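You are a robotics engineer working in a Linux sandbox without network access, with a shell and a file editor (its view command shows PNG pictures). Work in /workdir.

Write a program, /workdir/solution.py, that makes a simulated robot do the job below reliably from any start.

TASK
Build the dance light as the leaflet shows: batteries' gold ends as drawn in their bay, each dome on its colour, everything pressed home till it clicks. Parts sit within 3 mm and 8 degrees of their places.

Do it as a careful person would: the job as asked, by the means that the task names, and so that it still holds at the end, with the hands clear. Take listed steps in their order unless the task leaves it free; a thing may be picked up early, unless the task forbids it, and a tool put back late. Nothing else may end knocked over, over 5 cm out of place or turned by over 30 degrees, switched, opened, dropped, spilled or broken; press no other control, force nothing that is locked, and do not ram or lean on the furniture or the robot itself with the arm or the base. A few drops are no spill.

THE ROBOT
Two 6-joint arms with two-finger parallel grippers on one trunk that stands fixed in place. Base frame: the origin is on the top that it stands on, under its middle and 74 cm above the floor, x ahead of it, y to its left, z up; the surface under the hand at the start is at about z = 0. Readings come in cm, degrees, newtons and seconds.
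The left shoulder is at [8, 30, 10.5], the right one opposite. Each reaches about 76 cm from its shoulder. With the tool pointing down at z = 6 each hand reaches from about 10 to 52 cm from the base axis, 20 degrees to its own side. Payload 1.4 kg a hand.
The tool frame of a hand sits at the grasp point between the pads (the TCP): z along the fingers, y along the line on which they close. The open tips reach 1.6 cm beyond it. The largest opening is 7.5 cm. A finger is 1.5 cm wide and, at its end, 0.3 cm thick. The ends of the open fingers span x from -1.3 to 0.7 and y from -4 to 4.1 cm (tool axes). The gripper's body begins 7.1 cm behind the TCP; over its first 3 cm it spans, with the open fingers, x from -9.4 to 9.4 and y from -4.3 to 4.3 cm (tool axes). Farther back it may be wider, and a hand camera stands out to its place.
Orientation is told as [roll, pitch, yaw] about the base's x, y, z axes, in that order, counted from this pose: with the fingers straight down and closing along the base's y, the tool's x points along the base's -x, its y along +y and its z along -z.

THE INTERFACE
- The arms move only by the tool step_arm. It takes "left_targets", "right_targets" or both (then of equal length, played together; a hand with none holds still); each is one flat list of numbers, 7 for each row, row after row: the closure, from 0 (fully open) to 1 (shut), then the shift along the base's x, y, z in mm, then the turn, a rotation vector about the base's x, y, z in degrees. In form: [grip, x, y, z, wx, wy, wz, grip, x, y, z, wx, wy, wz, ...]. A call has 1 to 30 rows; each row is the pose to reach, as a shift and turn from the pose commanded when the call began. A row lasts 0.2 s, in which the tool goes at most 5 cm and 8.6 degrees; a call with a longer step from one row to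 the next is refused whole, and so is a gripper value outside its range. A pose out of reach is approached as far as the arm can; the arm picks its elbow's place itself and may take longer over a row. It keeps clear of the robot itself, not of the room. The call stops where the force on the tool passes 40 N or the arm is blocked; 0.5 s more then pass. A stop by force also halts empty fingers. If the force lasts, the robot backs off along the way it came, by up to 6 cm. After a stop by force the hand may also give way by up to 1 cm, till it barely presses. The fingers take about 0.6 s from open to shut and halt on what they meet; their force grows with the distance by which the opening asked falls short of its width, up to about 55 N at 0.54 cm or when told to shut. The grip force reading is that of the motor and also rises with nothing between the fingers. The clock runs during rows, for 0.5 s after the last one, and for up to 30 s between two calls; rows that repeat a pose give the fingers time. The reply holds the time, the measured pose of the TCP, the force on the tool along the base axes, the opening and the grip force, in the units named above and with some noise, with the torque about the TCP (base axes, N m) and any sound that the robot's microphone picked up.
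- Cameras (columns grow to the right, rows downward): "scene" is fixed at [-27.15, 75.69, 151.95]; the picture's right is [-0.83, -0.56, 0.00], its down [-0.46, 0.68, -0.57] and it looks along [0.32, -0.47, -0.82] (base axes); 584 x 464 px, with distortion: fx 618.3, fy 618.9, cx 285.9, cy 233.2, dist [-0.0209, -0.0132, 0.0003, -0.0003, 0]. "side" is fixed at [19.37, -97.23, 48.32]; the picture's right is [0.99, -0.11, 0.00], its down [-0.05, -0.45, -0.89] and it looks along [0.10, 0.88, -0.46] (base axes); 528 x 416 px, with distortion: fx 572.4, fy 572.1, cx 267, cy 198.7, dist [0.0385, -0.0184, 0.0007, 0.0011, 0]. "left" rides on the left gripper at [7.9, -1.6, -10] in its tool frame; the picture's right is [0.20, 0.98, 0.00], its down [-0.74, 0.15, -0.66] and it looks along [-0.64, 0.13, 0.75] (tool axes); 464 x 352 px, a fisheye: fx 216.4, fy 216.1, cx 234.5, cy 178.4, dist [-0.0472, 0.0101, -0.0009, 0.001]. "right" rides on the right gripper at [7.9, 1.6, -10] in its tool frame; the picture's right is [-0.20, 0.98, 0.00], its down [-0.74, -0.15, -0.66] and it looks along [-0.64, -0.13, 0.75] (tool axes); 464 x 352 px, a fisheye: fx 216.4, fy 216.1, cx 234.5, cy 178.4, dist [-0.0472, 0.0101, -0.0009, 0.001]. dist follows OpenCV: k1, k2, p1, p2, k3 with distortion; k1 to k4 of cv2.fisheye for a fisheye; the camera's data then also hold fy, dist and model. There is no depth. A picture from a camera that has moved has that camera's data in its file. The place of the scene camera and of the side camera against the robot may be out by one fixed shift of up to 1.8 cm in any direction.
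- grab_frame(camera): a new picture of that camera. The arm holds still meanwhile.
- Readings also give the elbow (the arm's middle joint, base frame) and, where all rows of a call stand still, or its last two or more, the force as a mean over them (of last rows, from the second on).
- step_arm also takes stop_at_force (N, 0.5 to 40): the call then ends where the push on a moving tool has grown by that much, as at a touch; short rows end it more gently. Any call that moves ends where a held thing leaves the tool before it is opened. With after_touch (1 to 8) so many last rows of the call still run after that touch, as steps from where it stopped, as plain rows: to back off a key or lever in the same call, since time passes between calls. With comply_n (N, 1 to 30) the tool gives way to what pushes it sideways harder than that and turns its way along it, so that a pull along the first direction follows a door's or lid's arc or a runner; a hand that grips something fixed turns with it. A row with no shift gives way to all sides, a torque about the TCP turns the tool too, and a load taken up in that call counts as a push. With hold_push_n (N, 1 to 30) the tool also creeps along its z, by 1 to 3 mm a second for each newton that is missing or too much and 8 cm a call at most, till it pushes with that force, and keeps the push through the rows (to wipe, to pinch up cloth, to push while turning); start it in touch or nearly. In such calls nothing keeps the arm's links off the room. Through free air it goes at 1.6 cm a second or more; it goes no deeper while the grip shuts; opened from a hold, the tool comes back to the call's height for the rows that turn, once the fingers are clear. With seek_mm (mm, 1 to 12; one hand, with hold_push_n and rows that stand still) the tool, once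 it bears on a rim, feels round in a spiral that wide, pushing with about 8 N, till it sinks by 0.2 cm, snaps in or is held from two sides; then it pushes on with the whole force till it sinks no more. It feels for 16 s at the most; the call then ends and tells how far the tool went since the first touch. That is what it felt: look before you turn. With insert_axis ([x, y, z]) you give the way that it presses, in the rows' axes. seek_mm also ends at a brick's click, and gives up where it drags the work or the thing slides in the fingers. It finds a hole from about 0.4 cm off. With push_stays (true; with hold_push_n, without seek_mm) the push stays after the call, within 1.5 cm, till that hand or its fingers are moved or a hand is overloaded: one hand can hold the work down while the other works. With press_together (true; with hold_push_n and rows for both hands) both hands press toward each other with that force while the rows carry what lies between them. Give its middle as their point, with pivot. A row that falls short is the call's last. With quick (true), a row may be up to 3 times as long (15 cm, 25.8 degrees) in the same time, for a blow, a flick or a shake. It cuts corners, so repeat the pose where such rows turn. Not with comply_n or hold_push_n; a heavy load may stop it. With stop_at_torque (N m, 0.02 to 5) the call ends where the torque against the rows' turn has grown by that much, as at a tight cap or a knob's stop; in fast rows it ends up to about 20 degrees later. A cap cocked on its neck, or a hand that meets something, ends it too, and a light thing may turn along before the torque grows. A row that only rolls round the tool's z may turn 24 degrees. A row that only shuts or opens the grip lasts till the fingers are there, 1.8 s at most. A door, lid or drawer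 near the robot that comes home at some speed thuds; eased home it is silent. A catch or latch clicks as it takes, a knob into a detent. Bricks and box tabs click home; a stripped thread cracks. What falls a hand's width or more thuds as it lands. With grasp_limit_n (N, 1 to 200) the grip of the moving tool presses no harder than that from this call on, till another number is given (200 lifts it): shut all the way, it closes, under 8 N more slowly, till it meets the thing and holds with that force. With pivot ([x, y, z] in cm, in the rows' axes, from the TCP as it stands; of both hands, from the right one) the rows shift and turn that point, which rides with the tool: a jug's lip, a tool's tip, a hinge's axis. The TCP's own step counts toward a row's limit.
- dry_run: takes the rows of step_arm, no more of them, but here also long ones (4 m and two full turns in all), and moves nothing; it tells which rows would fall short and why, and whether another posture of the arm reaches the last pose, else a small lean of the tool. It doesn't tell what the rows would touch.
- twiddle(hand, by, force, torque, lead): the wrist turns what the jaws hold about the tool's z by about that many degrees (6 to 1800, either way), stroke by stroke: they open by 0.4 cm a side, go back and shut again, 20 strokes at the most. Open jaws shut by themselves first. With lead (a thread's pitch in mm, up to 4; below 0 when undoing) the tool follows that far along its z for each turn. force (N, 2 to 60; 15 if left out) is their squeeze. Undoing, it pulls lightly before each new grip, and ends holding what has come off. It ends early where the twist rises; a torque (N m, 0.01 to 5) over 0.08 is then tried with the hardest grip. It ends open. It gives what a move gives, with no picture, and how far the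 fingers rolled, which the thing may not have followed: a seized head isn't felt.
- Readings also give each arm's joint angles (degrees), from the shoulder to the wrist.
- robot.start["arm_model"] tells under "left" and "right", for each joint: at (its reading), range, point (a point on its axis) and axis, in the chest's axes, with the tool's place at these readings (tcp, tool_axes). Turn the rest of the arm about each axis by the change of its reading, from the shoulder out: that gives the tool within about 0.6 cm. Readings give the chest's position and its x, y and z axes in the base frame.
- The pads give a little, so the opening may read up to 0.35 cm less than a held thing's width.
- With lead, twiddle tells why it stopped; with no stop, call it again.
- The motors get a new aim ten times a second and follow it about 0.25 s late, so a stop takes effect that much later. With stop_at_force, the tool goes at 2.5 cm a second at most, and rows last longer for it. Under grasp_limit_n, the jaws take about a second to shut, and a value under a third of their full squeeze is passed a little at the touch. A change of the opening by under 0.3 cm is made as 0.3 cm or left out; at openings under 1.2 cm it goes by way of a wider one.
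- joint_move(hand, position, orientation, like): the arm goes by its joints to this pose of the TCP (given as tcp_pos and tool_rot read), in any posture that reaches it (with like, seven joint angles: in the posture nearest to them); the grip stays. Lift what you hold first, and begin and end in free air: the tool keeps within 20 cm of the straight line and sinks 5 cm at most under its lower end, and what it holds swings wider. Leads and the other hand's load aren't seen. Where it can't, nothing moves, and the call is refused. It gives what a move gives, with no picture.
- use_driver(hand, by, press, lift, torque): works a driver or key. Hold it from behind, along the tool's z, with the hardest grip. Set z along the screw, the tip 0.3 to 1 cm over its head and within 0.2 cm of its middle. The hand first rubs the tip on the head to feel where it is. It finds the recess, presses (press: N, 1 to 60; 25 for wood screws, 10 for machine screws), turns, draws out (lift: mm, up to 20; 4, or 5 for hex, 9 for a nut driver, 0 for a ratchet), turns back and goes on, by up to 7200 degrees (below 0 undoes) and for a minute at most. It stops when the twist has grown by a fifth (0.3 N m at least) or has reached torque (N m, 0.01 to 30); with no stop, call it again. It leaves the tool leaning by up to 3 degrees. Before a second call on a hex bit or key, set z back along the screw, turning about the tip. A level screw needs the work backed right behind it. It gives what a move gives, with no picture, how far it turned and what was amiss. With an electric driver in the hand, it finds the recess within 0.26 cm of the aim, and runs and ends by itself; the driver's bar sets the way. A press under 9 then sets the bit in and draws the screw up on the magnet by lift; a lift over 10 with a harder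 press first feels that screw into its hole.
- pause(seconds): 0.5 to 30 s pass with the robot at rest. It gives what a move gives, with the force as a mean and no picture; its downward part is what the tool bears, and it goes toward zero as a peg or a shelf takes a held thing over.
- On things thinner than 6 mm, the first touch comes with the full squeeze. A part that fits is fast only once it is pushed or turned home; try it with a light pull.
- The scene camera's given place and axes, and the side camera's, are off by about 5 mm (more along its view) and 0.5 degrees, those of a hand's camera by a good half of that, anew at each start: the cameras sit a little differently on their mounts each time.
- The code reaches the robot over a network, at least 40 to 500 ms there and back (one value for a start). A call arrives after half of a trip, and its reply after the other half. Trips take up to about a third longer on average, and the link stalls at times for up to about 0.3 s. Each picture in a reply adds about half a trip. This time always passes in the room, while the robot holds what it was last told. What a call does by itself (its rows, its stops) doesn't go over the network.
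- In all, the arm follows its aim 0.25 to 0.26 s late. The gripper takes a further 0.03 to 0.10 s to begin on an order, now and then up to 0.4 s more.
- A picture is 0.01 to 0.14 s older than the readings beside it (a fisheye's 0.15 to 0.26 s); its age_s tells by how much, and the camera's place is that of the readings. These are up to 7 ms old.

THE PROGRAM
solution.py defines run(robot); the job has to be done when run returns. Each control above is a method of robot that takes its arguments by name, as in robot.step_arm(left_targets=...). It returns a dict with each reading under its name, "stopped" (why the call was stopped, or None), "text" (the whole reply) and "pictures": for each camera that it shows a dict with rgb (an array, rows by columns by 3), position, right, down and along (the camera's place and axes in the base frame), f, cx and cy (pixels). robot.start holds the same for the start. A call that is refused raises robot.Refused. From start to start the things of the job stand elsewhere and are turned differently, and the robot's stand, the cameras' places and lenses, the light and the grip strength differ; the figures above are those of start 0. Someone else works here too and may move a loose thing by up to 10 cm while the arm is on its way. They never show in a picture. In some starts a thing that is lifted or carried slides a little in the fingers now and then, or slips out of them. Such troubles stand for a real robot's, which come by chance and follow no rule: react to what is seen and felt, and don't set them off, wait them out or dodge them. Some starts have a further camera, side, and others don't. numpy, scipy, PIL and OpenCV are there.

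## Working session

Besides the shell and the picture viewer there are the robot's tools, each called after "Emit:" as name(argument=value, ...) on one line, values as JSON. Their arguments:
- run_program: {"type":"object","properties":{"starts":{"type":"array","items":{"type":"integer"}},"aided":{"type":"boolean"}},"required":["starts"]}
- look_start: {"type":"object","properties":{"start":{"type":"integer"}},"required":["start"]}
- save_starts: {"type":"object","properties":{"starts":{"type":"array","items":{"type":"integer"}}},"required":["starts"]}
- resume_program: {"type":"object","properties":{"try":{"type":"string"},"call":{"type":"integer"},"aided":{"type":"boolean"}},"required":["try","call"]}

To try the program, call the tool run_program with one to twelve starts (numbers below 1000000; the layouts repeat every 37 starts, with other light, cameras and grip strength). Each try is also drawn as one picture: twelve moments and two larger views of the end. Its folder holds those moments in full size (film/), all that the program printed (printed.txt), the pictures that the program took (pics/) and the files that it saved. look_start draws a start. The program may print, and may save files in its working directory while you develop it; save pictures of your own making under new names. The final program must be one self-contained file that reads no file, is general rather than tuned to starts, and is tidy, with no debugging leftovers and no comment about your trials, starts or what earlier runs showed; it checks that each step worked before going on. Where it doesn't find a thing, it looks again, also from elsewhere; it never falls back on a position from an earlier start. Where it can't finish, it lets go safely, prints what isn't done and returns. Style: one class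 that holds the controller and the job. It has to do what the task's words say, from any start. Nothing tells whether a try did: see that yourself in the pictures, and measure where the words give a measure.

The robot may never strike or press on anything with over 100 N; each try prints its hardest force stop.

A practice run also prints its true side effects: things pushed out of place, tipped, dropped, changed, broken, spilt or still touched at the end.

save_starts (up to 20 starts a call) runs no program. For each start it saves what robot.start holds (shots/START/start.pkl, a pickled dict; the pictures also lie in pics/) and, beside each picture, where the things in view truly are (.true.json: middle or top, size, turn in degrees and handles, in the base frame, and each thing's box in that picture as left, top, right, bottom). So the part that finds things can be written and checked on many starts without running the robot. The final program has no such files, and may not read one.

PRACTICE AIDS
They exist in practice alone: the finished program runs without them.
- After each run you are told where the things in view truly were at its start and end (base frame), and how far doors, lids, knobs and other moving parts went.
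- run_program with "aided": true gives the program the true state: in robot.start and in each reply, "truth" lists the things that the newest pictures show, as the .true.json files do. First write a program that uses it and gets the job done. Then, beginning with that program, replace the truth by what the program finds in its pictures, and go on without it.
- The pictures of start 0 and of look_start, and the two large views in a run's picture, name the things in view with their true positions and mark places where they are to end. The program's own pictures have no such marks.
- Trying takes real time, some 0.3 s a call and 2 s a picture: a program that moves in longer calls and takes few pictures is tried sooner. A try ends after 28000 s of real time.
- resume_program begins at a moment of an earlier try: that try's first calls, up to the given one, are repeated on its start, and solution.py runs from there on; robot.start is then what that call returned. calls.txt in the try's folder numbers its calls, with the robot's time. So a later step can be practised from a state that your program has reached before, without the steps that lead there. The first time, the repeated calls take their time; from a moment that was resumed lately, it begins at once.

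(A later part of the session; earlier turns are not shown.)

```bash
cd /workdir && cat src/c_kitvision.py src/d_partvision.py
```

```text
# ---------------------------------------------------------------- seeing the base

def camera_pose(picture):
    pose = shift(picture['position'])
    u, _, v = np.linalg.svd(np.c_[picture['right'], picture['down'], picture['along']])
    pose[:3, :3] = u @ v
    return pose


def make_view(picture):
    """A picture with its lens told as a polynomial in the ray's angle; `free` marks the pixels that show the room."""
    dist, rgb = picture['dist'], np.ascontiguousarray(picture['rgb'])
    free = np.zeros(rgb.shape[:2], np.uint8)
    free[3:-3, 3:-3] = 1
    if picture['model'] == 'fisheye':
        lens = np.r_[dist[::-1], 1]
        rows, columns = np.indices(free.shape)
        free[np.hypot(columns - free.shape[1] / 2, rows - free.shape[0] / 2) > 0.475 * free.shape[1]] = 0
    else:
        angle = np.linspace(0.01, 0.6, 40)
        flat = np.tan(angle)
        lens = np.polyfit(angle ** 2, flat * np.polyval([dist[4], dist[1], dist[0], 1], flat ** 2) / angle, 3)
    return Record(rgb=rgb, field=free, free=free, lens=lens, pose=camera_pose(picture), plain=True,
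                  focal=np.array([picture['f'], picture['fy']]), centre=np.array([picture['cx'], picture['cy']]))


def blank_out(view, points, grow=3):
    """Marks the outline of the points as hidden."""
    hull = cv2.convexHull(np.round(project(view, points)).astype(np.int32))
    cv2.fillConvexPoly(view.free, hull, 0)
    cv2.polylines(view.free, [hull], True, 0, 2 * grow + 1)


def mask_hand(view, width, grow=3):
    """The picture with the pixels marked that the gripper may hide."""
    masked = Record(**{**vars(view), 'free': view.field.copy()})
    for sign in (1, -1):
        blank_out(masked, apply(view.tool, finger_points(width, sign)), grow)
    blank_out(masked, apply(view.tool, np.stack(combinations((-10, 1), (-4.6, 0, 4.6), (-7, -10)), 1)))
    return masked


def is_free(view, pixels):
    return sample(view.free, pixels) > 0


def colour_masks(view):
    """The pixels that have each of the six colours."""
    hsv = cv2.cvtColor(cv2.GaussianBlur(view.rgb, (0, 0), 0.8).astype(np.float32) / 255, cv2.COLOR_RGB2HSV)
    hue, saturation, value = np.moveaxis(hsv, -1, 0)
    return {colour: ((hue - low) % 360 < (high - low) % 360) & (value > 0.2) & (view.free > 0)
            & (saturation > (0.62 if colour == 'orange' else 0.5)) for colour, (low, high) in HUES.items()}


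def blobs(view, mask, height):
    """Patches of a mask, each with its place on a level plane and the area that it turns to the camera."""
    found = []
    for contour in cv2.findContours(mask.astype(np.uint8), cv2.RETR_EXTERNAL, cv2.CHAIN_APPROX_NONE)[0]:
        hull = cv2.convexHull(contour)
        moments = cv2.moments(hull)
        if moments['m00'] > 6:
            pixel = np.array([moments['m10'], moments['m01']]) / moments['m00']
            place = on_level(view, pixel, height)
            scale = view.focal[0] / norm(place - view.pose[:3, 3])
            found.append(Record(pixel=pixel, place=place, area=moments['m00'] / scale ** 2, hull=hull[:, 0]))
    return found


def find_kit(view, domed):
    """The rough pose of the base from the ring of colours, and the pixels of the discs that were matched."""
    spots = [[blob for blob in blobs(view, mask, TOP + 1.4 * (colour in domed)) if 2 < blob.area < 22]
             for colour, mask in colour_masks(view).items()]
    best = (3.0, None, None)
    for i, j in zip(*np.triu_indices(6, 1)):
        for a in spots[i]:
            for b in spots[j]:
                span, ideal = b.place - a.place, SOCKETS[j] - SOCKETS[i]
                scale = norm(span) / norm(ideal)
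                if not 0.75 < scale < 1.3:
                    continue
                spin = turn(2, heading(span) - heading(ideal))
                places = a.place + scale * apply(spin, SOCKETS - SOCKETS[i])
                matches, score = {}, 0
                for k, candidates in enumerate(spots):
                    misses = [norm((blob.place - places[k])[:2]) for blob in candidates]
                    if misses and min(misses) < 1.5:
                        matches[k] = candidates[int(np.argmin(misses))].pixel
                        score += 1 - 0.3 * min(misses)
                if score > best[0]:
                    best = (score, shift(*places.mean(0)[:2], 0) @ spin @ shift(-HUB[0], 0, 0), matches)
    return best[1:]


def find_edges(image, pixels, normals, reach):
    """Where along each normal the image falls most steeply, and how steeply."""
    steps = np.arange(-reach - 1, reach + 1.01, 0.25)
    profile = sample(image, pixels[:, None] + steps[:, None] * normals[:, None])
    fall = -4 * gaussian_filter1d(profile, 3, axis=1, order=1, mode='nearest')
    peak = fall[:, 4:-4].argmax(1) + 4
    before, top, after = (fall[np.arange(len(peak)), peak + k] for k in (-1, 0, 1))
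    return steps[peak] + 0.25 * np.clip((before - after) / (2 * (before - 2 * top + after) - 1e-9), -1, 1), top


def about_hub(six):
    return shift(HUB) @ twist(six) @ shift(-HUB)


def align_to_spots(view, kit, matches, domed):
    """The camera's pose in the base's own axes that puts the matched colours where they are seen."""
    start = invert(kit) @ view.pose
    points = np.array([SOCKETS[k] + 1.4 * Z * (list(HUES)[k] in domed) for k in matches])
    pixels = np.array(list(matches.values()))

    def misfit(six):
        return np.r_[(project(moved(view, about_hub(six) @ start), points) - pixels).ravel() / 1.5, six[:3], six[3:] / 3]
    return about_hub(least_squares(misfit, np.zeros(6), loss='soft_l1').x) @ start


def fit_discs(view, camera, solids):
    """Refines the camera's pose in the base's own axes on the rims of the coloured discs.

    Gives the pose and its covariance, or None where too little of the rims is found.
    """
    outward = np.tile(circle(1, 0, 48), (6, 1))
    points = np.repeat(SOCKETS, 48, 0) + DISC_RADIUS * outward
    seen = ~hidden(moved(view, camera), points, solids) & is_free(view, project(moved(view, camera), points))
    points, outward = points[seen], outward[seen]
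    if len(points) < 40:
        return None
    rgb = view.rgb.astype(np.float32)
    chroma = rgb.max(2) - rgb.min(2)
    for reach in (6, 3, 2):
        here = moved(view, camera)
        pixels = project(here, points)
        tangent = project(here, points + 0.01 * np.cross(Z, outward)) - pixels
        normals = unit(tangent[:, ::-1] * [1, -1])
        across = 100 * ((project(here, points + 0.01 * outward) - pixels) * normals).sum(1)
        normals *= np.sign(across)[:, None]
        offsets, strength = find_edges(chroma, pixels, normals, reach)
        good = (strength > 8) & (np.abs(across) > 3)
        edges = (pixels + offsets[:, None] * normals)[good]

        def misfit(x):
            rims = project(moved(view, about_hub(x) @ camera), points[good])
            return np.r_[(((rims - edges) * normals[good]).sum(1) + x[6]) / 0.2, x[:3], x[3:6] / 3, x[6]]
        fit = least_squares(misfit, np.zeros(7), loss='cauchy')
        camera = about_hub(fit.x) @ camera
    fitting = (np.abs(fit.fun[:-7]) < 3).sum()
    if fitting < max(35, 0.55 * (np.abs(across) > 3).sum()):
        return None
    return camera, 4 * np.linalg.inv(fit.jac.T @ fit.jac)[:6, :6]


# ---------------------------------------------------------------- where the hands truly are

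# What is unknown about an arm: the zeros of its joints, the place and tilt of its foot, and its camera's seat.
ARM_SPREAD = np.r_[1, 1, 1, 2.5, 2.5, 2.5, 0.7, 0.7, 0.7, 0.7, 0.7, 0.3, 0.3, 0.3, 0.3, 0.3, 0.3]
ARM_NOISE = np.array([0.04, 0.04, 0.04, 0.12, 0.12, 0.12])


def foot(side, errors):
    return shift(6, 30 * side, 0) @ twist(np.r_[errors[6:11], 0]) @ shift(-6, -30 * side, 0)


def true_tool(side, errors, q):
    """Where the tool is at given joint readings."""
    return foot(side, errors) @ links(side, q + errors[:6] + droop(side, q))[6]


def readings_for(side, errors, tool):
    """The joint readings at which the tool is truly at the given poses."""
    q = solve_joints(side, invert(foot(side, errors)) @ tool) - errors[:6]
    return q - droop(side, q)


def kit_pose(three):
    return shift(three[0], three[1], 0) @ turn(2, three[2]) @ shift(-HUB[0], 0, 0)


def jacobian(function, x, step=1e-3):
    value = function(x)
    return np.stack([(function(x + step * e) - value) / step for e in np.eye(len(x))], 1)
# ---------------------------------------------------------------- seeing the parts

TINTS = np.array([[0.58, 1.0, 0.6], [0.58, -1.0, 0.6], [0.58, 0, -1.2]], np.float32)


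def edge_field(view):
    """For each pixel the doubled direction of its edge, as a vector that grows to length one with the contrast."""
    if not hasattr(view, 'edges'):
        tints = cv2.GaussianBlur(view.rgb.astype(np.float32), (0, 0), 1.0) @ TINTS
        across, down = cv2.Sobel(tints, -1, 1, 0, ksize=1), cv2.Sobel(tints, -1, 0, 1, ksize=1)
        xx, yy, xy = (across * across).sum(2), (down * down).sum(2), (across * down).sum(2)
        view.grain = np.percentile((xx + yy)[view.free > 0], 35)
        field = np.dstack([xx - yy, 2 * xy]) / (xx + yy + 5 * view.grain + 30)[..., None]
        view.edges = np.round(field * 10000).astype(np.int16)
    return view.edges


def edge_match(view, pixels, normals):
    """From -1 to 1: how well the picture's edges run along an outline."""
    field = sample(edge_field(view), pixels) / 10000
    x, y = normals[..., 0], normals[..., 1]
    return field[..., 0] * (x * x - y * y) + field[..., 1] * 2 * x * y


def outline(view, kind, pose, spacing=0.16):
    """A part's outline in a picture: points in the part's axes, their pixels, and the outward normals there."""
    eye = frame(view.pose[:3, 3], pose[:3, 3] - view.pose[:3, 3])
    to_eye = invert(eye) @ pose
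    hulls = []
    for piece in pieces(kind):
        local = apply(to_eye, piece)
        flat = (local[:, :2] / local[:, 2:] * to_eye[2, 3]).astype(np.float32)
        order = cv2.convexHull(flat, returnPoints=False)[:, 0]
        order = np.r_[order, order[0]]
        hulls.append((piece[order], flat[order]))
    points, tangents = [], []
    for index, (corners, flat) in enumerate(hulls):
        run = np.r_[0, np.cumsum(norm(np.diff(flat, axis=0)) + 1e-6)]
        marks = np.linspace(0, run[-1], int(np.clip(run[-1] / spacing, 8, 110)), endpoint=False) + 0.03
        side = np.minimum(np.searchsorted(run, marks) - 1, len(run) - 2)
        share = ((marks - run[side]) / np.diff(run)[side])[:, None]
        spots, keep = flat[side] + share * np.diff(flat, axis=0)[side], np.ones(len(marks), bool)
        for other, (_, rim) in enumerate(hulls):
            if other != index and kind != 'cover':
                along = unit(np.diff(rim, axis=0))
                away = spots[:, None] - rim[:-1]
                keep &= (away[..., 0] * along[:, 1] - away[..., 1] * along[:, 0]).max(1) > 0.06
        step = np.diff(corners, axis=0)[side]
        points.append((corners[side] + share * step)[keep])
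        tangents.append(unit(step)[keep])
    bright = (np.arange(sum(map(len, points))) < len(points[0])) & (kind == 'bulb')
    points, tangents = np.vstack(points), np.vstack(tangents)
    lens = apply(invert(pose), view.pose[:3, 3])
    if kind == 'bulb' and lens[2] < 0:  # its underside is dark metal, so the white ends at the near rim
        mirror = np.eye(3) - 2 * np.outer(*[unit(lens * [1, 1, 0])] * 2)
        under = bright & (points[:, 2] < 1e-6)
        points[under], tangents[under] = points[under] @ mirror, tangents[under] @ mirror
    pixels = project(view, apply(pose, points))
    normals = unit(project(view, apply(pose, points + 0.01 * tangents)) - pixels)[:, ::-1] * [1, -1]
    seen = is_free(view, pixels)
    bright &= view.plain and eye[2, 2] < -0.5
    return Record(points=points[seen], pixels=pixels[seen], normals=normals[seen], bright=bright[seen],
                  share=seen.mean())


def matches(views, kind, pose, shifts):
    """How well a part explains the edges in the pictures, at each of some small shifts from a pose."""
    total, weight = np.zeros(len(shifts)), 0.05
    for view in views:
        rim = outline(view, kind, pose)
        if len(rim.points):
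            middle = middle_of(kind, pose)
            pixels = rim.pixels + (project(view, middle + shifts) - project(view, middle))[:, None]
            fit = edge_match(view, pixels, rim.normals)
            if rim.bright.any():
                inner, outer = (sample(view.rgb, pixels + k * rim.normals)[..., 0] + 15.0 for k in (-1.3, 1.3))
                fit = np.where(rim.bright, np.minimum(fit, np.tanh(4 * np.log(inner / outer))), fit)
            total += rim.share * fit.mean(1)
            weight += rim.share
    return total / weight


def match(views, kind, pose):
    return matches(views, kind, pose, np.zeros((1, 3)))[0]


def scan(views, kind, poses, reach, step=0.12, best=3, normal=Z):
    """The best of the poses, each shifted across the normal by up to reach to where it fits best."""
    steps = step * np.arange(-(reach // step), reach // step + 1)
    shifts = apply(frame(np.zeros(3), normal), np.stack(combinations(steps, steps, [0]), 1))
    found = []
    for pose in poses:
        fit = matches(views, kind, pose, shifts) - 0.04 * norm(shifts) / reach
        pose = shift(shifts[fit.argmax()]) @ pose
        found.append((fit.max() + 0.15 * looks_right(views, kind, pose), pose))
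    return [pose for _, pose in sorted(found, key=lambda item: -item[0])[:best]]


def colour_steps(view, rim, reach):
    """Where across an outline the colour changes most, and by how much against the picture's grain."""
    steps = np.arange(-reach - 1, reach + 1.01, 0.25)
    line = rim.pixels[:, None] + steps[:, None] * rim.normals[:, None]
    sideways = rim.normals[:, None, ::-1] * [1, -1]
    profile = sum(sample(view.rgb, line + k * sideways).astype(np.float32) for k in (-1, 0, 1)) @ TINTS / 3
    change = gaussian_filter1d(profile, 3, axis=1, order=1, mode='nearest')
    change = 8 * norm(change) * ~(rim.bright[:, None] & (change[..., 0] > 0))
    edge_field(view)
    change /= np.sqrt(view.grain + 6)
    favour = np.log(change + 0.1) - 0.35 * (steps / reach) ** 2
    peaks = (change[:, 4:-4] >= change[:, 3:-5]) & (change[:, 4:-4] >= change[:, 5:-3])
    peak = np.where(peaks, favour[:, 4:-4], -9).argmax(1) + 4
    before, top, after = (change[np.arange(len(peak)), peak + k] for k in (-1, 0, 1))
    offsets = steps[peak] + 0.25 * np.clip((before - after) / (2 * (before - 2 * top + after) - 1e-9), -1, 1)
    return offsets, top * peaks.any(1)


def refine(views, kind, pose, axes, spread, reaches=(0.3, 0.15, 0.1)):
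    """Fits a part's outline to the pictures. It may shift and turn along the given axes by about the given spread."""
    change, rest = np.zeros(6), invert(axes) @ pose
    for search in reaches:
        pose = axes @ twist(change) @ rest
        nudged = np.array([axes @ twist(change + 1e-3 * e) @ rest for e in np.eye(6)])
        normal, right = np.diag(1 / np.square(spread)), -change / np.square(spread)
        for view in views:
            rim = outline(view, kind, pose)
            if len(rim.points) < 6:
                continue
            reach = max(1.5, round(2 * search * view.focal[0] / norm(pose[:3, 3] - view.pose[:3, 3])) / 2)
            offsets, strength = colour_steps(view, rim, reach)
            slope = 1e3 * ((project(view, apply(nudged, rim.points)) - rim.pixels) * rim.normals).sum(-1).T
            slope = np.c_[slope, np.ones(len(slope))]
            weight = np.clip(strength / 3 - 0.6, 0, 1) / 0.6 ** 2
            leeway = np.r_[0.07, 0.07, 0.07, 0.3, 0.3, 0.3, 0.3]
            step = np.zeros(7)
            for _ in range(3):
                trust = weight / (1 + ((offsets - slope @ step) / (0.3 * reach)) ** 2)
                mine, pull = slope.T @ (slope * trust[:, None]), slope.T @ (trust * offsets)
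                step = np.linalg.solve(mine + np.diag(1 / np.r_[0.3, 0.3, 0.3, 10, 10, 10, 0.3] ** 2), pull)
            soften = np.linalg.inv(np.eye(7) + mine * leeway ** 2)
            normal, right = normal + (soften @ mine)[:6, :6], right + (soften @ pull)[:6]
        change = change + np.linalg.solve(normal, right)
    return axes @ twist(change) @ rest


def swatch(views, pose, radius, height):
    """The mean colour of a band round a part."""
    total, weight = np.full(3, 1e-3), 1e-5
    for view in views:
        eye = apply(invert(pose), view.pose[:3, 3])
        angle = np.radians(heading(eye) + np.array([-30, 0, 30]))
        pixels = project(view, apply(pose, np.c_[radius * np.cos(angle), radius * np.sin(angle), np.full(3, height)]))
        shares = is_free(view, pixels) * (1.01 - unit(eye)[2] ** 2)
        total, weight = total + shares @ sample(view.rgb, pixels), weight + shares.sum()
    return total / weight


def warmth(colour):
    return ((colour[0] + colour[1]) / 2 - colour[2]) / (colour.max() + 10)


def looks_right(views, kind, pose):
    """From -1 to 1: whether the cream end of a bulb or the gold end of a battery is where the pose has it."""
    if kind == 'bulb':
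        cap, body = swatch(views, pose, 0.6, 1.5), swatch(views, pose, 0.7, 0.5)
        return np.tanh(12 * min(warmth(cap) - warmth(body), 0.25 - warmth(body)))
    if kind == 'battery':
        gold, body = swatch(views, pose, 1.3, 1.7), swatch(views, pose, 1.3, -1.0)
        return np.tanh(5 * (warmth(gold) - 2 * abs(warmth(body)) - 0.2))
    return 0.0


def locate(views, kind, axis, middle, ground):
    """The pose of a part that lies or stands near a place, and how well it fits there."""
    if kind in ('spindle', 'ball') and axis[2] > 0.9:
        poses = [shift(middle - KINDS[kind].middle * Z)]
    else:
        poses = shift(*middle[:2], ground(middle[:2])) @ resting_poses(kind, 15)
    poses = [refine(views, kind, pose, shift(middle_of(kind, pose)), [0.2, 0.2, 0.1, 0.5, 0.5, 10], (0.2, 0.15, 0.1))
             for pose in scan(views, kind, poses, 1.2)]
    pose = max(poses, key=lambda pose: match(views, kind, pose) + 0.15 * looks_right(views, kind, pose))
    return pose, match(views, kind, pose)
```

```bash
cd /workdir && cat src/k_control.py
```

```text
# ---------------------------------------------------------------- the controller and the job

HOVER = 2.5  # how high over a part the hand begins to move straight
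GRASP_GAP, RELEASE_GAP = 1.4, 0.7  # how much wider than a part the fingers are opened
GRIP_FORCE = 45
GOOD_PLAN, RELAY_COST = 9, 3


class Setback(Exception):
    """A step did not work out and has to be begun again."""


class DanceLight:

    def __init__(self, robot):
        self.robot = robot
        self.arms = [Record(name=name, side=side, errors=slice(first, first + 17), grip=0.0, held=None,
                            play=FRICTION.copy(), slack=np.zeros(6), motors=None)
                     for name, side, first in (('left', 1, 0), ('right', -1, 17))]
        self.sounds = ''
        self.read(robot.start)
        for arm in self.arms:
            arm.command = arm.motors.copy()
            picture = robot.start['pictures'].get(arm.name) or self.grab(arm.name)
            arm.seat = invert(links(arm.side, arm.motors)[6]) @ camera_pose(picture)
        self.state = np.zeros(37)  # the errors of both arms, then x, y and yaw of the base
        self.covariance = np.diag(np.r_[ARM_SPREAD, ARM_SPREAD, 5, 5, 20] ** 2)
        self.parts = []
        self.room = []
        self.random = np.random.default_rng(0)

    # ---- readings

    def read(self, reply):
        self.reply = reply
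        self.sounds += reply.get('heard') or ''
        for arm in self.arms:
            pose = shift(reply[arm.name + '_tcp_pos'])
            pose[:3, :3] = Rotation.from_euler('xyz', reply[arm.name + '_tool_rot'], degrees=True).as_matrix()
            motors = solve_joints(arm.side, pose @ DOWN)
            told = np.delete(reply[arm.name + '_joint angles'], 2)
            if not np.all(np.abs(motors - told) < 0.5):
                motors = told
            if arm.motors is not None:
                arm.slack = np.clip(arm.slack + motors - arm.motors, -BACKLASH, BACKLASH)
            arm.motors, arm.q = motors, motors - arm.slack
            arm.width = reply[arm.name + '_gripper_width']
            arm.force = np.array(reply[arm.name + '_ft_force'])

    def grab(self, camera):
        return self.robot.grab_frame(camera=camera)['pictures'][camera]

    def other(self, arm):
        return self.arms[arm is self.arms[0]]

    def tool(self, arm, q=None):
        return true_tool(arm.side, self.state[arm.errors], arm.q if q is None else q)

    def postures(self, arm, tool):
        return readings_for(arm.side, self.state[arm.errors], tool)

    def camera_seat(self, arm):
        return arm.seat @ twist(self.state[arm.errors][11:])

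    @property
    def kit(self):
        return kit_pose(self.state[34:])

    def look(self, arm):
        """A picture from the hand's camera, with the hand itself marked as hiding the room."""
        view = make_view(self.grab(arm.name))
        view.tool = self.tool(arm)
        view.pose = view.tool @ self.camera_seat(arm)
        arm.lens = mask_hand(view, arm.width)
        return arm.lens

    # ---- moving

    def send(self, arm, commands, **options):
        """Plays joint commands as rows of the tool's pose; False if the arm was stopped."""
        poses = links(arm.side, np.vstack([arm.command, commands]))[6]
        rows = np.c_[np.full(len(commands), arm.grip), 10 * (poses[1:, :3, 3] - poses[0, :3, 3]),
                     untwist(poses[1:] @ invert(poses[0]))[:, 3:]]
        self.read(self.robot.step_arm(**{arm.name + '_targets': rows.ravel().tolist()}, **options))
        arm.command = arm.motors.copy() if self.reply['stopped'] else commands[-1]
        return not self.reply['stopped']

    def drive(self, arm, corners, pace=4.5, **options):
        """Plays joint commands along straight stretches, no more than pace cm a row."""
        fine = np.vstack([arm.command, corners])
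        fine = np.vstack([np.linspace(a, b, 2 + int(np.abs(b - a).max()))[1:] for a, b in zip(fine, fine[1:])])
        poses = links(arm.side, np.vstack([arm.command, fine]))[6]
        effort = np.cumsum(np.maximum(norm(np.diff(poses[:, :3, 3], axis=0)) / pace,
                                      norm(untwist(poses[1:] @ invert(poses[:-1]))[:, 3:]) / 8.2) + 1e-6)
        marks = np.linspace(0, effort[-1], 2 + int(effort[-1]))[1:]
        commands = np.stack([np.interp(marks, np.r_[0, effort], np.r_[a, b]) for a, b in zip(arm.command, fine.T)], 1)
        return all(self.send(arm, commands[first:first + 30], **options) for first in range(0, len(commands), 30))

    def lead(self, arm, path):
        """Commands that run ahead of a path of postures by what friction and backlash hold the joints back."""
        commands, at, ahead, play = [], arm.q, arm.command - arm.q, arm.play + BACKLASH
        for q in path:
            moving, way = np.abs(q - at) > 0.03, np.sign(q - at)
            needed = play * np.interp(np.abs(q - at), (0.1, 0.8), (0.7, 1))
            ahead = np.where(moving, way * np.clip(way * ahead, needed, play + 0.3), np.clip(ahead, -play - 0.3, play + 0.3))
            at = np.where(moving, q, at)
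            commands.append(at + ahead)
        return np.array(commands)

    def follow(self, arm, path, pace=4.5):
        if not self.drive(arm, self.lead(arm, path), pace):
            raise Setback('the %s arm was stopped on its way' % arm.name)

    def solids(self, arm, ignore=()):
        """All that the arm has to keep clear of."""
        solids = self.room + kit_solids(self.kit)
        for part in self.parts:
            if part.pose is not None and part is not arm.held and not any(part is other for other in ignore):
                solids = solids + part_solids(part.kind, self.place_of(part))
        other = self.other(arm)
        frames = links(other.side, PARKED)
        return solids + [box(frames[6] @ shift(0, 0, -10), (10.5, 7, 12)), box(frames[2] @ shift(14, 0, 4), (18, 4, 6)),
                         box(frames[1] @ shift(0, 0, 13), (4, 5, 17)), cylinder(shift(6, 30, 0), 5.5, 0, 14),
                         cylinder(shift(6, -30, 0), 5.5, 0, 14), cylinder(shift(-1, 0, 0), 7, 0, 40)]

    def gap(self, arm, q, width=None, ignore=(), load=True):
        """How far the arm, with what it holds, is from everything else at each posture."""
        balls = hand_balls(arm.side, arm.width if width is None else width)
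        if load and arm.held:
            rim = apply(arm.held.grasp, skin(arm.held.kind, 8))
            balls = np.vstack([balls, np.c_[rim, np.zeros(len(rim))]])
        hand = apply(self.tool(arm, q), balls[:, :3])
        folded = (distance(UPPER_ARM_SOLID, apply(invert(links(arm.side, q)[1]), hand)) - balls[:, 3]).min(1)
        points, radii = arm_balls(arm.side, q + self.state[arm.errors][:6])
        return np.minimum(folded, clearance(np.concatenate([hand, points], 1), np.r_[balls[:, 3], radii],
                                            self.solids(arm, ignore)))

    def route(self, arm, goal):
        """The corners of a way to a posture that keeps clear of everything."""
        def is_clear(a, b):
            path = np.linspace(a, b, 3 + int(np.abs(b - a).max() / 2))
            away = np.abs(path[:, None] - [arm.q, goal]).max(2)
            return np.all(self.gap(arm, path) > np.minimum((ends - 0.25 + 0.06 * away).min(1), 2.0))

        def ways_out(q):
            tool = self.tool(arm, q)
            lifted = [shift(0, 0, rise) @ tool @ shift(0, 0, -back) for rise, back in ((4, 0), (2, 5), (10, 0), (6, 9))]
            folded = [q + share * (PARKED - q) * [0, 1, 1, 0, 0, 0] for share in (0.3, 0.6, 1)]
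            return [[q]] + [[q, via] for via in list(self.postures(arm, np.array(lifted))) + folded
                            if joint_margin(via) > 0 and is_clear(q, via)]

        def length(way):
            return (20 + np.abs(np.diff(way, axis=0)).max(1)).sum()
        ends = self.gap(arm, np.array([arm.q, goal]))
        if is_clear(arm.q, goal):
            return [goal]
        trees = ways_out(arm.q), ways_out(goal)
        pairs = [(first, last) for first in trees[0] for last in trees[1]]
        for _ in range(300):
            for first, last in sorted(pairs, key=lambda pair: length(pair[0] + pair[1][::-1])):
                if is_clear(first[-1], last[-1]):
                    way, corners = first + last[::-1], []
                    while len(way) > 1:
                        way = way[next((k for k in range(len(way) - 1, 1, -1) if is_clear(way[0], way[k])), 1):]
                        corners.append(way[0])
                    return corners
            target = self.random.uniform([-70, -40, 40, -30, 40, -110], [90, 50, 140, 85, 140, 110])
            nearest = [min(tree, key=lambda way: norm(way[-1] - target)) for tree in trees]
            steps = [way[-1] + (target - way[-1]) * min(1, 35 / norm(target - way[-1])) for way in nearest]
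            pairs = []
            for k, (way, step) in enumerate(zip(nearest, steps)):
                if is_clear(way[-1], step):
                    trees[k].append(way + [step])
                    pair = [trees[k][-1], min(trees[1 - k], key=lambda other: norm(other[-1] - step))]
                    pairs.append(pair[::1 - 2 * k])
        raise Setback('no clear way for the %s arm' % arm.name)

    def travel(self, arm, goal):
        other = self.other(arm)
        if goal is not PARKED and np.abs(other.q - PARKED).max() > 5:
            self.travel(other, PARKED)
        for corner in self.route(arm, goal):
            self.follow(arm, [corner], 3.0 if arm.held else 4.5)

    def line(self, arm, tool):
        """The postures that lead the tool along a straight line."""
        start = self.tool(arm)
        count = 2 + int(norm(tool[:3, 3] - start[:3, 3]))
        path = self.postures(arm, between(start, tool, np.linspace(0, 1, count)[1:]))
        if np.isnan(path).any():
            raise Setback('out of reach')
        return np.clip(path, *LIMITS.T)

    def glide(self, arm, tool, pace=1.0):
        self.follow(arm, self.line(arm, tool), pace)

    def settle(self, arm, tool, tolerance=0.07, most=4):
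        """Nudges the joints till the tool rests at the pose."""
        for _ in range(most):
            miss = (self.tool(arm) - tool)[:3, 3]
            if norm(miss * [1, 1, 0.3]) < tolerance:
                break
            self.glide(arm, tool, 0.15)

    def press(self, arm, tool, point, force, way=()):
        """Aims the tool at a pose and winds the soft joints up so far that it bears down on the point with the force."""
        q = self.line(arm, tool)[-1]
        wound = wind_up(arm.side, q, point, force)
        wound *= min(1, MOST_WIND_UP / (np.abs(wound).max() + 1e-9))
        last = q + np.clip(10 * wound, -1, 1) * (arm.play + BACKLASH) + wound
        self.drive(arm, list(self.lead(arm, way)) + [last], 0.2 + force / 25)

    def set_grip(self, arm, width, **options):
        arm.grip = float(np.clip(1 - width / OPENING, 0, 1))
        self.send(arm, np.tile(arm.command, (2, 1)), **options)

    # ---- looking

    def viewpoints(self, arm, target, reach, steepest=35, count=1500, gap=2.5):
        """Postures from which the camera sees the target clear of the fingers, at most so far from straight down."""
        random = self.random
        slant, azimuth = steepest * np.sqrt(random.uniform(0, 1, count)), random.uniform(-180, 180, count)
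        sight = turn(2, azimuth) @ turn(1, 180 - slant) @ turn(2, random.uniform(-180, 180, count))
        tools = (shift(target) @ sight @ shift(0, 0, -reach) @ turn(1, random.uniform(10, 24, count))
                 @ shift(-arm.seat[:3, 3]))
        q = self.postures(arm, tools)
        q = q[joint_margin(q) > 5][:250]
        return q[self.gap(arm, q) > gap] if len(q) else q

    def survey(self, arm, spots, reach=32, most=8):
        """Takes pictures till each of the spots on the table has been seen twice from near and above."""
        targets = spots[self.random.integers(0, len(spots), 30)]
        choices = np.vstack([self.viewpoints(arm, target, reach, 40, 60) for target in targets])
        cameras = self.tool(arm, choices) @ self.camera_seat(arm)
        away = cameras[:, None, :3, 3] - spots
        worth = np.clip(2.2 - norm(away) / reach, 0, 1) * np.clip((60 - angle_between(away, Z)) / 25, 0, 1)
        worth *= is_free(arm.lens, project(moved(arm.lens, np.eye(4)), apply(invert(cameras), spots)))
        wanted, chosen = np.full(len(spots), 1.8), []
        while len(choices) and len(chosen) < most:
            gain = np.minimum(worth, wanted).dot(wanted)
            if gain.max() < 0.04 * len(spots):
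                break
            chosen.append(choices[gain.argmax()])
            wanted = np.maximum(wanted - worth[gain.argmax()], 0)
            worth[norm(cameras[:, :3, 3] - cameras[gain.argmax(), :3, 3]) < 0.3 * reach] = 0
        return self.tour(arm, chosen)

    def tour(self, arm, postures):
        """Pictures from all of the postures."""
        views = []
        while postures:
            postures.sort(key=lambda q: np.abs(q - arm.q).max())
            self.travel(arm, postures.pop(0))
            views.append(self.look(arm))
        return views

    def sight_kit(self, arm, view):
        """Learns from a picture of the base where it stands and how the arm is truly built.

        Gives the pose that the base has for this arm in this posture, or None if the picture does not show it.
        """
        domed = [part.colour for part in self.parts if part.kind == 'dome' and part.built]
        solids = kit_solids(np.eye(4))[4:]
        solids += [solid for part in self.parts if part.built for solid in part_solids(part.kind, part.seat)]
        if arm.held:
            solids += part_solids(arm.held.kind, invert(self.kit) @ view.tool @ arm.held.grasp)
        kit, matches = find_kit(view, domed)
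        if kit is not None:
            fit = fit_discs(view, align_to_spots(view, kit, matches, domed), solids)
        else:
            kit, fit = self.kit, fit_discs(view, invert(self.kit) @ view.pose, solids)
        if not fit:
            return None
        camera, spread = fit

        def misfit(state):
            errors = state[arm.errors]
            expected = invert(kit_pose(state[34:])) @ true_tool(arm.side, errors, arm.q) @ arm.seat @ twist(errors[11:])
            return untwist(shift(-HUB) @ expected @ invert(camera) @ shift(HUB))
        noise = spread + np.diag(ARM_NOISE ** 2)
        slope, miss = jacobian(misfit, self.state), misfit(self.state)
        if miss @ np.linalg.solve(slope @ self.covariance @ slope.T + noise, miss) > 40:
            self.forget_kit(5, 20)
            self.state[34:] = *apply(kit, HUB)[:2], heading(kit[:3, 0])
        state = self.state
        for _ in range(3):
            slope = jacobian(misfit, state)
            gain = self.covariance @ slope.T @ np.linalg.inv(slope @ self.covariance @ slope.T + noise)
            state = self.state - gain @ (misfit(state) + slope @ (self.state - state))
        self.state, self.covariance = state, self.covariance - gain @ slope @ self.covariance
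        self.note('kit', arm.name, miss, misfit(state), state[34:], np.sqrt(np.diag(spread)))
        leeway = np.diag((3 * ARM_NOISE) ** 2)
        return self.kit @ about_hub(leeway @ np.linalg.solve(leeway + spread, misfit(state)))

    def forget_kit(self, shifted, turned):
        """Allows for the base having been moved by about so much."""
        self.covariance[34:, 34:] += np.diag([shifted, shifted, turned]) ** 2

    def calibrate(self, arm):
        """Looks at the base from postures that differ as much as may be."""
        hub = apply(self.kit, HUB)
        choices = np.vstack([self.viewpoints(arm, hub, reach, 50) for reach in (15, 20)])
        chosen = [arm.q]
        for _ in range(7):
            apart = norm((choices[:, None] - chosen) * [1, 1, 1, 1, 1, 0.7]).min(1)
            chosen.append(choices[apart.argmax()])
        chosen = chosen[1:]
        while chosen:
            chosen.sort(key=lambda q: np.abs(q - arm.q).max())
            self.travel(arm, chosen.pop(0))
            self.sight_kit(arm, self.look(arm))

    def note(self, *what):
        pass
```

```bash
cd /workdir && cat src/m_plan.py src/n_handle.py dev.py exp.py solution.py build.py
```

```text
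    # ---- planning

    def place_of(self, part):
        return self.kit @ part.seat if part.built else part.pose

    def rate(self, arm, part, tools, opening, goal=None):
        """How good each pose of the tool is for taking or leaving a part, or for pressing it home at a goal."""
        shape, tools = tools.shape[:-2], tools.reshape(-1, 4, 4)
        score = np.full(len(tools), -np.inf)
        slant = angle_between(tools[:, :3, :3] @ arm.seat[:3, 3], Z)
        able = np.flatnonzero((tools[:, 2, 2] < 0.35) & (np.abs(tools[:, 2, 1]) < 0.55) & ((slant < 62) | (goal is None)))
        q = self.postures(arm, tools[able])
        margin = np.minimum(joint_margin(q), joint_margin(self.postures(arm, shift(0, 0, HOVER) @ tools[able])))
        able, q, margin = able[margin > 2], q[margin > 2], margin[margin > 2]
        if len(able):
            gap = self.gap(arm, q, KINDS[part.kind].width + opening, ignore=[part], load=False)
            ease = 6 * np.minimum(gap, 0.4) + np.minimum(gap, 1.5) + np.minimum(margin, 12) / 6 - 8 * np.abs(tools[able, 2, 1])
            ease -= np.maximum(65 - q[:, 2], 0) / (20 if goal is None else 7)
            if goal is not None:
                wound = wind_up(arm.side, q, goal[:3, 3], 22)
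                ease -= np.abs(wound).max(1) / 12 + np.maximum(np.abs(wound).max(1) - MOST_WIND_UP, 0) / 2
                ease -= np.maximum(slant[able] - 40, 0) / 8 + 20 * (joint_margin(q + wound) < 0)
            score[able] = np.where(gap > 0.03, ease, -np.inf)
        return score.reshape(shape)

    def options(self, arm, part, pose, holds, opening, home=False):
        """For each way to hold the part at a pose, the best pose of the tool and its score."""
        level = pose if part.kind == 'cover' else frame(pose[:3, 3], pose[:3, 2])
        tools = level @ spins(part.kind) @ holds[:, None]
        scores = self.rate(arm, part, tools, opening, pose if home else None)
        return tools[np.arange(len(holds)), scores.argmax(1)], scores.max(1)

    def plan_carry(self, arm, part, goal, home):
        """The best way for an arm to carry a part to a goal in one grasp."""
        holds, merit = grasps(part.kind)
        takes, taking = self.options(arm, part, part.pose, holds, GRASP_GAP)
        usable = np.isfinite(taking)
        if not usable.any():
            return Record(score=-np.inf)
        leaves, leaving = self.options(arm, part, goal, holds[usable], RELEASE_GAP, home)
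        total = taking[usable] + merit[usable] + leaving
        best = total.argmax()
        return Record(arm=arm, score=total[best], take=takes[usable][best], leave=leaves[best], goal=goal, home=home)

    def free_spots(self, part):
        """Places with room all round on the table or a mat."""
        x, y = combinations(np.arange(12, 48, 3.0), np.arange(-48, 49, 3.0))
        spots = np.c_[x, y, self.ground(np.c_[x, y])]
        room = (7 if part.kind in ('ball', 'cover') else 4.5)
        around = spots[:, None] + np.vstack([circle(room, 0, 10), circle(room / 2, 0, 6)])
        even = (self.ground(around[..., :2]) == spots[:, 2:]).all(1)
        gap = clearance(around + 0.5 * Z, 0.0, self.solids(self.arms[0], [part]))
        return spots[even & (gap > 0.45)]

    def rests(self, part):
        """Poses in which to put a part down, each with how well it can be carried home from there; the best first."""
        holds, merit = grasps(part.kind)
        goal, spots = self.kit @ part.seat, self.free_spots(part)
        spots = spots[self.random.permutation(len(spots))[:60]]
        poses = (shift(spots)[:, None] @ resting_poses(part.kind, 30)).reshape(-1, 4, 4)
        worth = np.full(len(poses), -np.inf)
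        for arm in self.arms:
            leaving = self.options(arm, part, goal, holds, RELEASE_GAP, True)[1] + merit
            usable = np.flatnonzero(np.isfinite(leaving))
            usable = usable[np.argsort(-leaving[usable])[:24]]
            tools = poses[:, None] @ holds[usable]
            scores = self.rate(arm, part, np.stack([tools, poses[:, None] @ turn(2, 180) @ holds[usable]]), GRASP_GAP)
            worth = np.maximum(worth, (scores.max(0) + leaving[usable]).max(1, initial=-np.inf))
        return [(worth[k], poses[k]) for k in np.argsort(-worth) if np.isfinite(worth[k])]

    def plan(self, part, arms):
        """How to carry a part home, or else to a place from where that is easier."""
        best = max((self.plan_carry(arm, part, self.kit @ part.seat, True) for arm in arms), key=lambda plan: plan.score)
        if best.score < GOOD_PLAN:
            rests = self.rests(part)
            for worth, pose in rests[:6] + rests[6:200:8]:
                if worth - RELAY_COST > best.score + 0.3:
                    for arm in arms:
                        plan = self.plan_carry(arm, part, pose, False)
                        plan.score = min(plan.score + 2, worth) - RELAY_COST
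                        best = max(best, plan, key=lambda plan: plan.score)
        if not np.isfinite(best.score):
            raise Setback('no way to take the %s' % part.name)
        return best
    # ---- handling a part

    def inspect(self, arm, part):
        """Takes two close looks at a loose part to learn just how it lies."""
        middle, views = middle_of(part.kind, part.pose), []
        reach = 23 if part.kind in ('ball', 'cover') else 17
        choices = np.vstack([self.viewpoints(arm, middle, reach + more, 45, 2000, 1.5) for more in (0, 5)])
        if not len(choices):
            raise Setback('no view of the %s' % part.name)
        sights = (self.tool(arm, choices) @ arm.seat)[:, :3, 3] - middle
        cost = 2 * angle_between(sights, Z) + 10 * norm(sights)
        first = (cost + np.abs(choices - arm.q).max(1)).argmin()
        apart = np.minimum(angle_between(sights, sights[first]), 30)
        second = (cost + np.abs(choices - choices[first]).max(1) - 8 * apart).argmin()
        views = self.tour(arm, [choices[first], choices[second]])
        pose, fit = locate(views, part.kind, part.pose[:3, 2], middle, self.ground)
        self.note('inspect', part.name, middle_of(part.kind, pose) - middle, pose[:3, 2], fit)
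        part.pose = pose

    def resight(self, views, part, pose, reach, spread):
        """Where a part is, and how well it fits there, going by pictures that are all taken from about one side."""
        middle = middle_of(part.kind, pose)
        rough = scan(views, part.kind, [pose], reach, 0.08, normal=middle - views[-1].pose[:3, 3])[0]
        pose = refine(views, part.kind, rough, shift(middle_of(part.kind, rough)), spread, (0.15, 0.1, 0.1))
        return pose, match(views, part.kind, pose)

    def pick(self, part, plan):
        arm, kind = plan.arm, KINDS[part.kind]
        self.set_grip(arm, kind.width + GRASP_GAP)
        self.travel(arm, self.postures(arm, shift(0, 0, HOVER) @ plan.take))
        view = mask_hand(self.look(arm), arm.width + 0.2, 0)
        pose, fit = self.resight([view], part, part.pose, 0.6, [0.15, 0.15, 0.1, 0.5, 0.5, 1.5])
        self.note('hover', middle_of(part.kind, pose) - middle_of(part.kind, part.pose), fit)
        take, part.pose = pose @ invert(part.pose) @ plan.take, pose
        self.glide(arm, shift(0, 0, 0.7) @ take)
        self.glide(arm, take, 0.25)
        self.settle(arm, take, 0.12, 2)
        self.set_grip(arm, 0, grasp_limit_n=GRIP_FORCE)
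        grasp = invert(self.tool(arm)) @ part.pose
        arm.held, part.grasp = part, shift(0, -apply(grasp, kind.holds[0] * Z)[1], 0) @ grasp
        self.note('shut', arm.width, apply(grasp, kind.holds[0] * Z))
        self.glide(arm, shift(0, 0, HOVER + 0.5) @ take)

    def see_held(self, arm, views):
        """Learns from pictures how the part sits in the fingers."""
        part, tool = arm.held, self.tool(arm)
        views = [mask_hand(view, arm.width + 0.3, 0) for view in views]
        for view in views:
            view.pose, view.plain = tool @ invert(view.tool) @ view.pose, False
        before = tool @ part.grasp
        pose, fit = self.resight(views, part, before, 0.4, [0.1, 0.1, 0.1, 1.5, 1.5, 1.5])
        part.grasp = invert(tool) @ pose
        self.note('held', middle_of(part.kind, pose) - middle_of(part.kind, before),
                  angle_between(pose[:3, 2], before[:3, 2]), fit)

    def holding_at(self, arm, goal, like):
        """The tool's pose, near another, that puts the held part at a goal."""
        part = arm.held
        return nearest_twin(part.kind, goal, like @ part.grasp) @ invert(part.grasp)

    def insert(self, part, plan):
        arm, kind = plan.arm, KINDS[part.kind]
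        above = shift(0, 0, kind.clear + 1.5) @ self.holding_at(arm, self.kit @ part.seat, plan.leave)
        aside = shift(2.5 * unit(self.kit[:3, :3] @ (HUB - part.seat[:3, 3] + 0.1 * X) * [1, 1, 0]) + 1.5 * Z) @ above
        if not joint_margin(self.postures(arm, aside)) > 0:
            aside = shift(0, 0, 1) @ above
        self.travel(arm, self.postures(arm, aside))
        views = [self.look(arm)]
        self.sight_kit(arm, views[0])
        self.glide(arm, above)
        views.append(self.look(arm))
        kit = self.sight_kit(arm, views[1])
        self.see_held(arm, views)
        goal = (self.kit if kit is None else kit) @ part.seat
        self.peck(arm, part, goal, self.holding_at(arm, goal, plan.leave))
        part.built = True
        self.let_go(arm)

    def peck(self, arm, part, goal, tool):
        """Feels for the hole, always where it most likely is, and presses the part home there."""
        kind = KINDS[part.kind]
        steps = np.arange(-0.6, 0.61, 0.04)
        offsets = np.stack(combinations(steps, steps, [0]), 1)
        belief = np.exp(-norm(offsets) / 0.06)
        nearness = np.exp(-(norm(offsets[:, None] - offsets) / kind.catch) ** 2 / 2)
        level = kind.rim - 0.1

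        def miss():
            return (self.tool(arm) @ part.grasp - goal)[:3, 3]
        self.glide(arm, shift(0, 0, kind.clear + 0.4) @ tool, 0.4)
        for _ in range(16):
            aim = shift(offsets[(nearness @ belief).argmax()]) @ tool
            self.glide(arm, shift(0, 0, kind.rim + 0.4) @ aim, 0.3)
            self.settle(arm, shift(0, 0, kind.rim + 0.4) @ aim, 0.08, 2)
            self.sounds = ''
            self.press(arm, aim, goal[:3, 3], 3, self.line(arm, shift(0, 0, kind.rim - 0.2) @ aim))
            touch = miss()
            self.note('peck', (aim - tool)[:3, 3], touch, arm.force)
            if touch[2] < level:
                for force in (18, 26):
                    if 'snap' not in self.sounds:
                        self.press(arm, shift(touch * [1, 1, 0]) @ tool, goal[:3, 3], force)
                        self.note('press', force, miss(), arm.force, self.sounds)
                self.press(arm, shift(miss() * [1, 1, 0] + touch[2] * Z) @ tool, goal[:3, 3], 0)
                if 'snap' in self.sounds:
                    return
                level = touch[2] - 0.2
            belief *= 1 - 0.9 * np.exp(-(norm(offsets - touch * [1, 1, 0]) / kind.catch) ** 4)
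        self.glide(arm, shift(0, 0, kind.clear + 1.5) @ tool)
        raise Setback('the %s did not click home' % part.name)

    def lay_down(self, part, plan):
        arm = plan.arm
        tool = self.holding_at(arm, plan.goal, plan.leave)
        self.travel(arm, self.postures(arm, shift(0, 0, HOVER) @ tool))
        self.glide(arm, shift(0, 0, 0.5) @ tool)
        self.press(arm, tool, middle_of(part.kind, plan.goal), 2)
        self.press(arm, self.tool(arm), middle_of(part.kind, plan.goal), 0)
        part.pose = shift((self.tool(arm) - tool)[:3, 3] * [1, 1, 0]) @ plan.goal
        self.let_go(arm)

    def let_go(self, arm):
        part = arm.held
        self.set_grip(arm, KINDS[part.kind].width + RELEASE_GAP)
        arm.held = None
        self.glide(arm, shift(0, 0, 1) @ self.tool(arm), 0.4)
        self.glide(arm, shift(0, 0, HOVER) @ self.tool(arm))

    def build_in(self, part):
        """Brings a loose part home, by way of a better place on the table if need be."""
        for _ in range(4):
            arm = self.plan(part, self.arms).arm
            self.inspect(arm, part)
            plan = self.plan(part, [arm])
            self.note('plan', arm.name, plan.home, plan.score, plan.take[:3, 2], plan.leave[:3, 2], plan.goal[:3, 3],
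                      self.postures(arm, plan.leave))
            self.pick(part, plan)
            if plan.home:
                return self.insert(part, plan)
            self.lay_down(part, plan)
"""development harness: logs all calls, prints notes"""
import sys, pickle, time, traceback
sys.path.insert(0,'/workdir')
import core
from core import *
np.set_printoptions(precision=2,suppress=True,linewidth=200)
class Spy:
    def __init__(s,r):
        s._r=r; s.start=r.start; s.Refused=r.Refused; s.n=0; s.truth=r.start.get('truth'); s.f=open('calls.pkl','wb')
    def __getattr__(s,name):
        def call(**k):
            o=getattr(s._r,name)(**k); s.n+=1
            if o.get('truth'): s.truth=o['truth']
            pickle.dump((s.n,name,k,{a:b for a,b in o.items() if a!='pictures'}),s.f); s.f.flush()
            return o
        return call
class Dev(DanceLight):
    def __init__(s,robot):
        s.vf=open('views.pkl','wb'); s.nv=0; s.tag=''; s.t0=time.time()
        super().__init__(Spy(robot))
    def note(s,*w):
        print(f"[{s.robot.n} {s.reply['time']:.0f}s]",*[(round(float(x),2) if isinstance(x,(float,np.floating)) else x) for x in w],flush=True)
    def look(s,arm):
        v=super().look(arm); v.n=s.nv; s.nv+=1
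        pickle.dump(dict(vars(v),arm=arm.name,q=arm.q,seat=arm.seat,width=arm.width,tag=s.tag,call=s.robot.n,state=s.state.copy(),truth=s.robot.truth,
            held=arm.held and dict(vars(arm.held))),s.vf); s.vf.flush()
        return v
    def show(s,arm,*w):
        o=s.reply; T=s.tool(arm)
        s.note(*w,arm.name[0],'p',T[:3,3],'F',arm.force,'T',np.array(o[arm.name+'_torque']),'w',arm.width,o[arm.name+'_grip_force'],'cmd-q',arm.command-arm.motors,o['stopped'] or '')
    def save_state(s):
        pickle.dump((s.state,s.covariance,[(a.seat,a.slack,a.command,a.play,a.grip) for a in s.arms],s.robot.n),open('state.pkl','wb'))
    def load_state(s,run):
        s.state,s.covariance,A,n=pickle.load(open(f'/workdir/runs/{run}/state.pkl','rb'))
        for a,x in zip(s.arms,A): a.seat,a.slack,a.command,a.play,a.grip=x; a.q=a.motors-a.slack
def stream(path):
    out=[]
    with open(path,'rb') as f:
        while True:
            try: out.append(pickle.load(f))
            except (EOFError,pickle.UnpicklingError): return out
def views(run):
    import glob
    return [Record(**{'plain':True,**d}) for d in stream(sorted(glob.glob(f"/workdir/runs/{run}*"))[0]+'/views.pkl')]
def calls(run):
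    import glob
    return stream(sorted(glob.glob(f"/workdir/runs/{run}*"))[0]+'/calls.pkl')
def startup(d,gauge=True):
    for a in d.arms: d.follow(a,[PARKED])
    d.state[34:]=30,3,0
    if gauge:
        b=[t for t in d.robot.truth if 'base' in t['name']][0]
        K=shift(*b['centre'][:2],0)@turn(2,b['yaw']); d.state[34:]=*apply(K,HUB)[:2],b['yaw']; d.covariance[34:,34:]=np.diag([.03,.03,.3])**2
    d.room=[box(shift(63,5,15),(15,60,15)),box(shift(30,3,4),(25,55,5))]
    for a in d.arms:
        Q=d.viewpoints(a,[30,3,4],30); d.travel(a,Q[np.abs(Q-a.q).max(1).argmin()])
        d.sight_kit(a,d.look(a)); d.calibrate(a); d.travel(a,PARKED)
def room0(d,dx=0,dy=0):
    d.ground=lambda p: np.where((abs(p[...,0]-35.75-dx)<14.75)&((abs(p[...,1]-19.5-dy)<10.5)|(abs(p[...,1]+33.5-dy)<10.5)),.8,0.)
    d.room=[box(shift(35.75+dx,19.5+dy,.4),(14.75,10.5,.4)),box(shift(35.75+dx,-33.5+dy,.4),(14.75,10.5,.4)),
            box(shift(53+dx,-3+dy,0)@turn(1,25)@shift(3,0,15),(3.5,21,16)),box(shift(48+dx,52+dy,5.5),(17,14,6)),box(shift(80+dx,0,20),(4,80,30))]
def closeup(d,a,P,reach,slant,n=1,tag='',gap=1.5):
    """n views at about that slant, spread in azimuth"""
    Q=np.vstack([d.viewpoints(a,P,reach,slant+8,4000,gap) for k in range(3)])
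    C=(d.tool(a,Q)@a.seat)[:,:3,3]-P; s=angle_between(C,Z); k=s>slant-8; Q=Q[k]; C=C[k]
    if not len(Q): d.note('no view',tag); return
    ch=[np.abs(Q-a.q).max(1).argmin()]
    while len(ch)<n: ch.append(angle_between(C[:,None],C[ch]).min(1).argmax())
    for i in ch:
        d.tag=tag; d.travel(a,Q[i]); d.look(a)
def face(v,P,half=2.5,k=50,up=Z):
    """perspective view centred on P, plane through P square to the ray, k px/cm"""
    P=np.asarray(P,float); r=unit(P-v.pose[:3,3]); u=unit(up-r*(up@r)); x=np.cross(r,u)
    hx,hy=(half,half) if np.isscalar(half) else half
    a,b=np.meshgrid(np.arange(-hx,hx,1/k),np.arange(hy,-hy,-1/k))
    return cv2.remap(v.rgb,project(v,P+a[...,None]*x+b[...,None]*u).astype(np.float32),None,cv2.INTER_CUBIC)
def plane(v,T,hx,hy,k=50):
    """picture on the x-y plane of pose T"""
    a,b=np.meshgrid(np.arange(-hx,hx,1/k),np.arange(hy,-hy,-1/k))
    return cv2.remap(v.rgb,project(v,T[:3,3]+a[...,None]*T[:3,0]+b[...,None]*T[:3,1]).astype(np.float32),None,cv2.INTER_CUBIC)
def ticks(im,k=50,g=1.0):
    im=(255*(im/255.)**g).astype(np.uint8); h,w=im.shape[:2]
    for i in range(-20,21):
        for j in range(-20,21):
            x,y=w//2+int(i*k),h//2+int(j*k)
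            if 0<=x<w and 0<=y<h: cv2.circle(im,(x,y),2 if i==j==0 else 1,(255,0,255),-1)
    return im
def truth_parts(d,T=None):
    """parts from the truth (start 0 has the three unlisted ones added)"""
    T=T or json.load(open('/workdir/shots/0/pics/000_scene.true.json'))['things']; P=[]
    for t in T:
        n=t['name']; c=np.array(t['centre'],float); y=t['yaw']
        if 'base' in n: continue
        kind='cover' if 'cover' in n else 'battery' if 'battery' in n else 'bulb' if 'bulb' in n else 'dome' if 'dome' in n else 'knob' if 'wheel' in n else n
        if kind=='battery': pose=frame(c,turn(2,y)[:3,1])
        elif kind=='cover': pose=shift(c-[0,0,.9])@turn(2,y)
        else: pose=frame(c,Z if t['tilt']<45 else turn(2,y)[:3,0])@shift(0,0,{'bulb':-.9,'dome':-1.7,'knob':-.9}[kind])
        P.append(Record(kind=kind,colour=n.split()[0] if kind=='dome' else None,pose=pose,built=False,seat=None,grasp=None))
    for kind,c in (('knob',(35.75,-44.1,.8)),('spindle',(38.1,-34.12,2.0)),('ball',(44.57,-29.1,5.3))):
        P.append(Record(kind=kind,colour=None,pose=shift(c),built=False,seat=None,grasp=None))
    return P
def overlay(v,parts,k=3):
    im=cv2.resize(v.rgb,None,fx=k,fy=k,interpolation=cv2.INTER_CUBIC)
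    for kind,pose in parts:
        for u in project(v,apply(pose,skin(kind,24))): cv2.circle(im,tuple(int(x) for x in np.round((u+.5)*k-.5)),1,(255,0,255),-1)
    return im
import json
from dev import *
def seats(d):
    n={}
    for p in d.parts:
        k=n[p.kind]=n.get(p.kind,-1)+1; p.name=(p.colour or '')+p.kind
        p.seat={'battery':lambda:frame([-8.2,2.6*(1-2*k),2.1],Y),'cover':lambda:shift(-8.2,0,3.7),'bulb':lambda:shift(SOCKETS[k]+.6*Z),
          'dome':lambda:shift(SOCKETS[list(HUES).index(p.colour)]),'knob':lambda:shift(SHAFT),'spindle':lambda:shift(HUB+1.2*Z),'ball':lambda:shift(HUB[0],0,14.3)}[p.kind]()
def start(robot):
    d=Dev(robot); d.load_state('009_start0'); room0(d); d.parts=pickle.load(open('/workdir/parts0.pkl','rb')); seats(d)
    return d
import sys
sys.path.insert(0,'/workdir')
from exp import *
def run(robot):
    d=start(robot); L,R=d.arms; P=d.parts
    P[8].seat=shift(SOCKETS[4]+.6*Z); P[5].seat=shift(SOCKETS[0]+.6*Z)
    for i in (8,13,5,9,15,16,17):
        d.note('=====',P[i].name); d.tag=P[i].name
        try: d.build_in(P[i])
        except Setback as e: print('SETBACK',e); break
    d.travel(R,PARKED); d.look(R)
import glob
open('/workdir/core.py','w').write('\n\n'.join(open(f).read().rstrip('\n')+'\n' for f in sorted(glob.glob('/workdir/src/*.py'))).replace('\n\n\n    # ----','\n\n    # ----'))
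```

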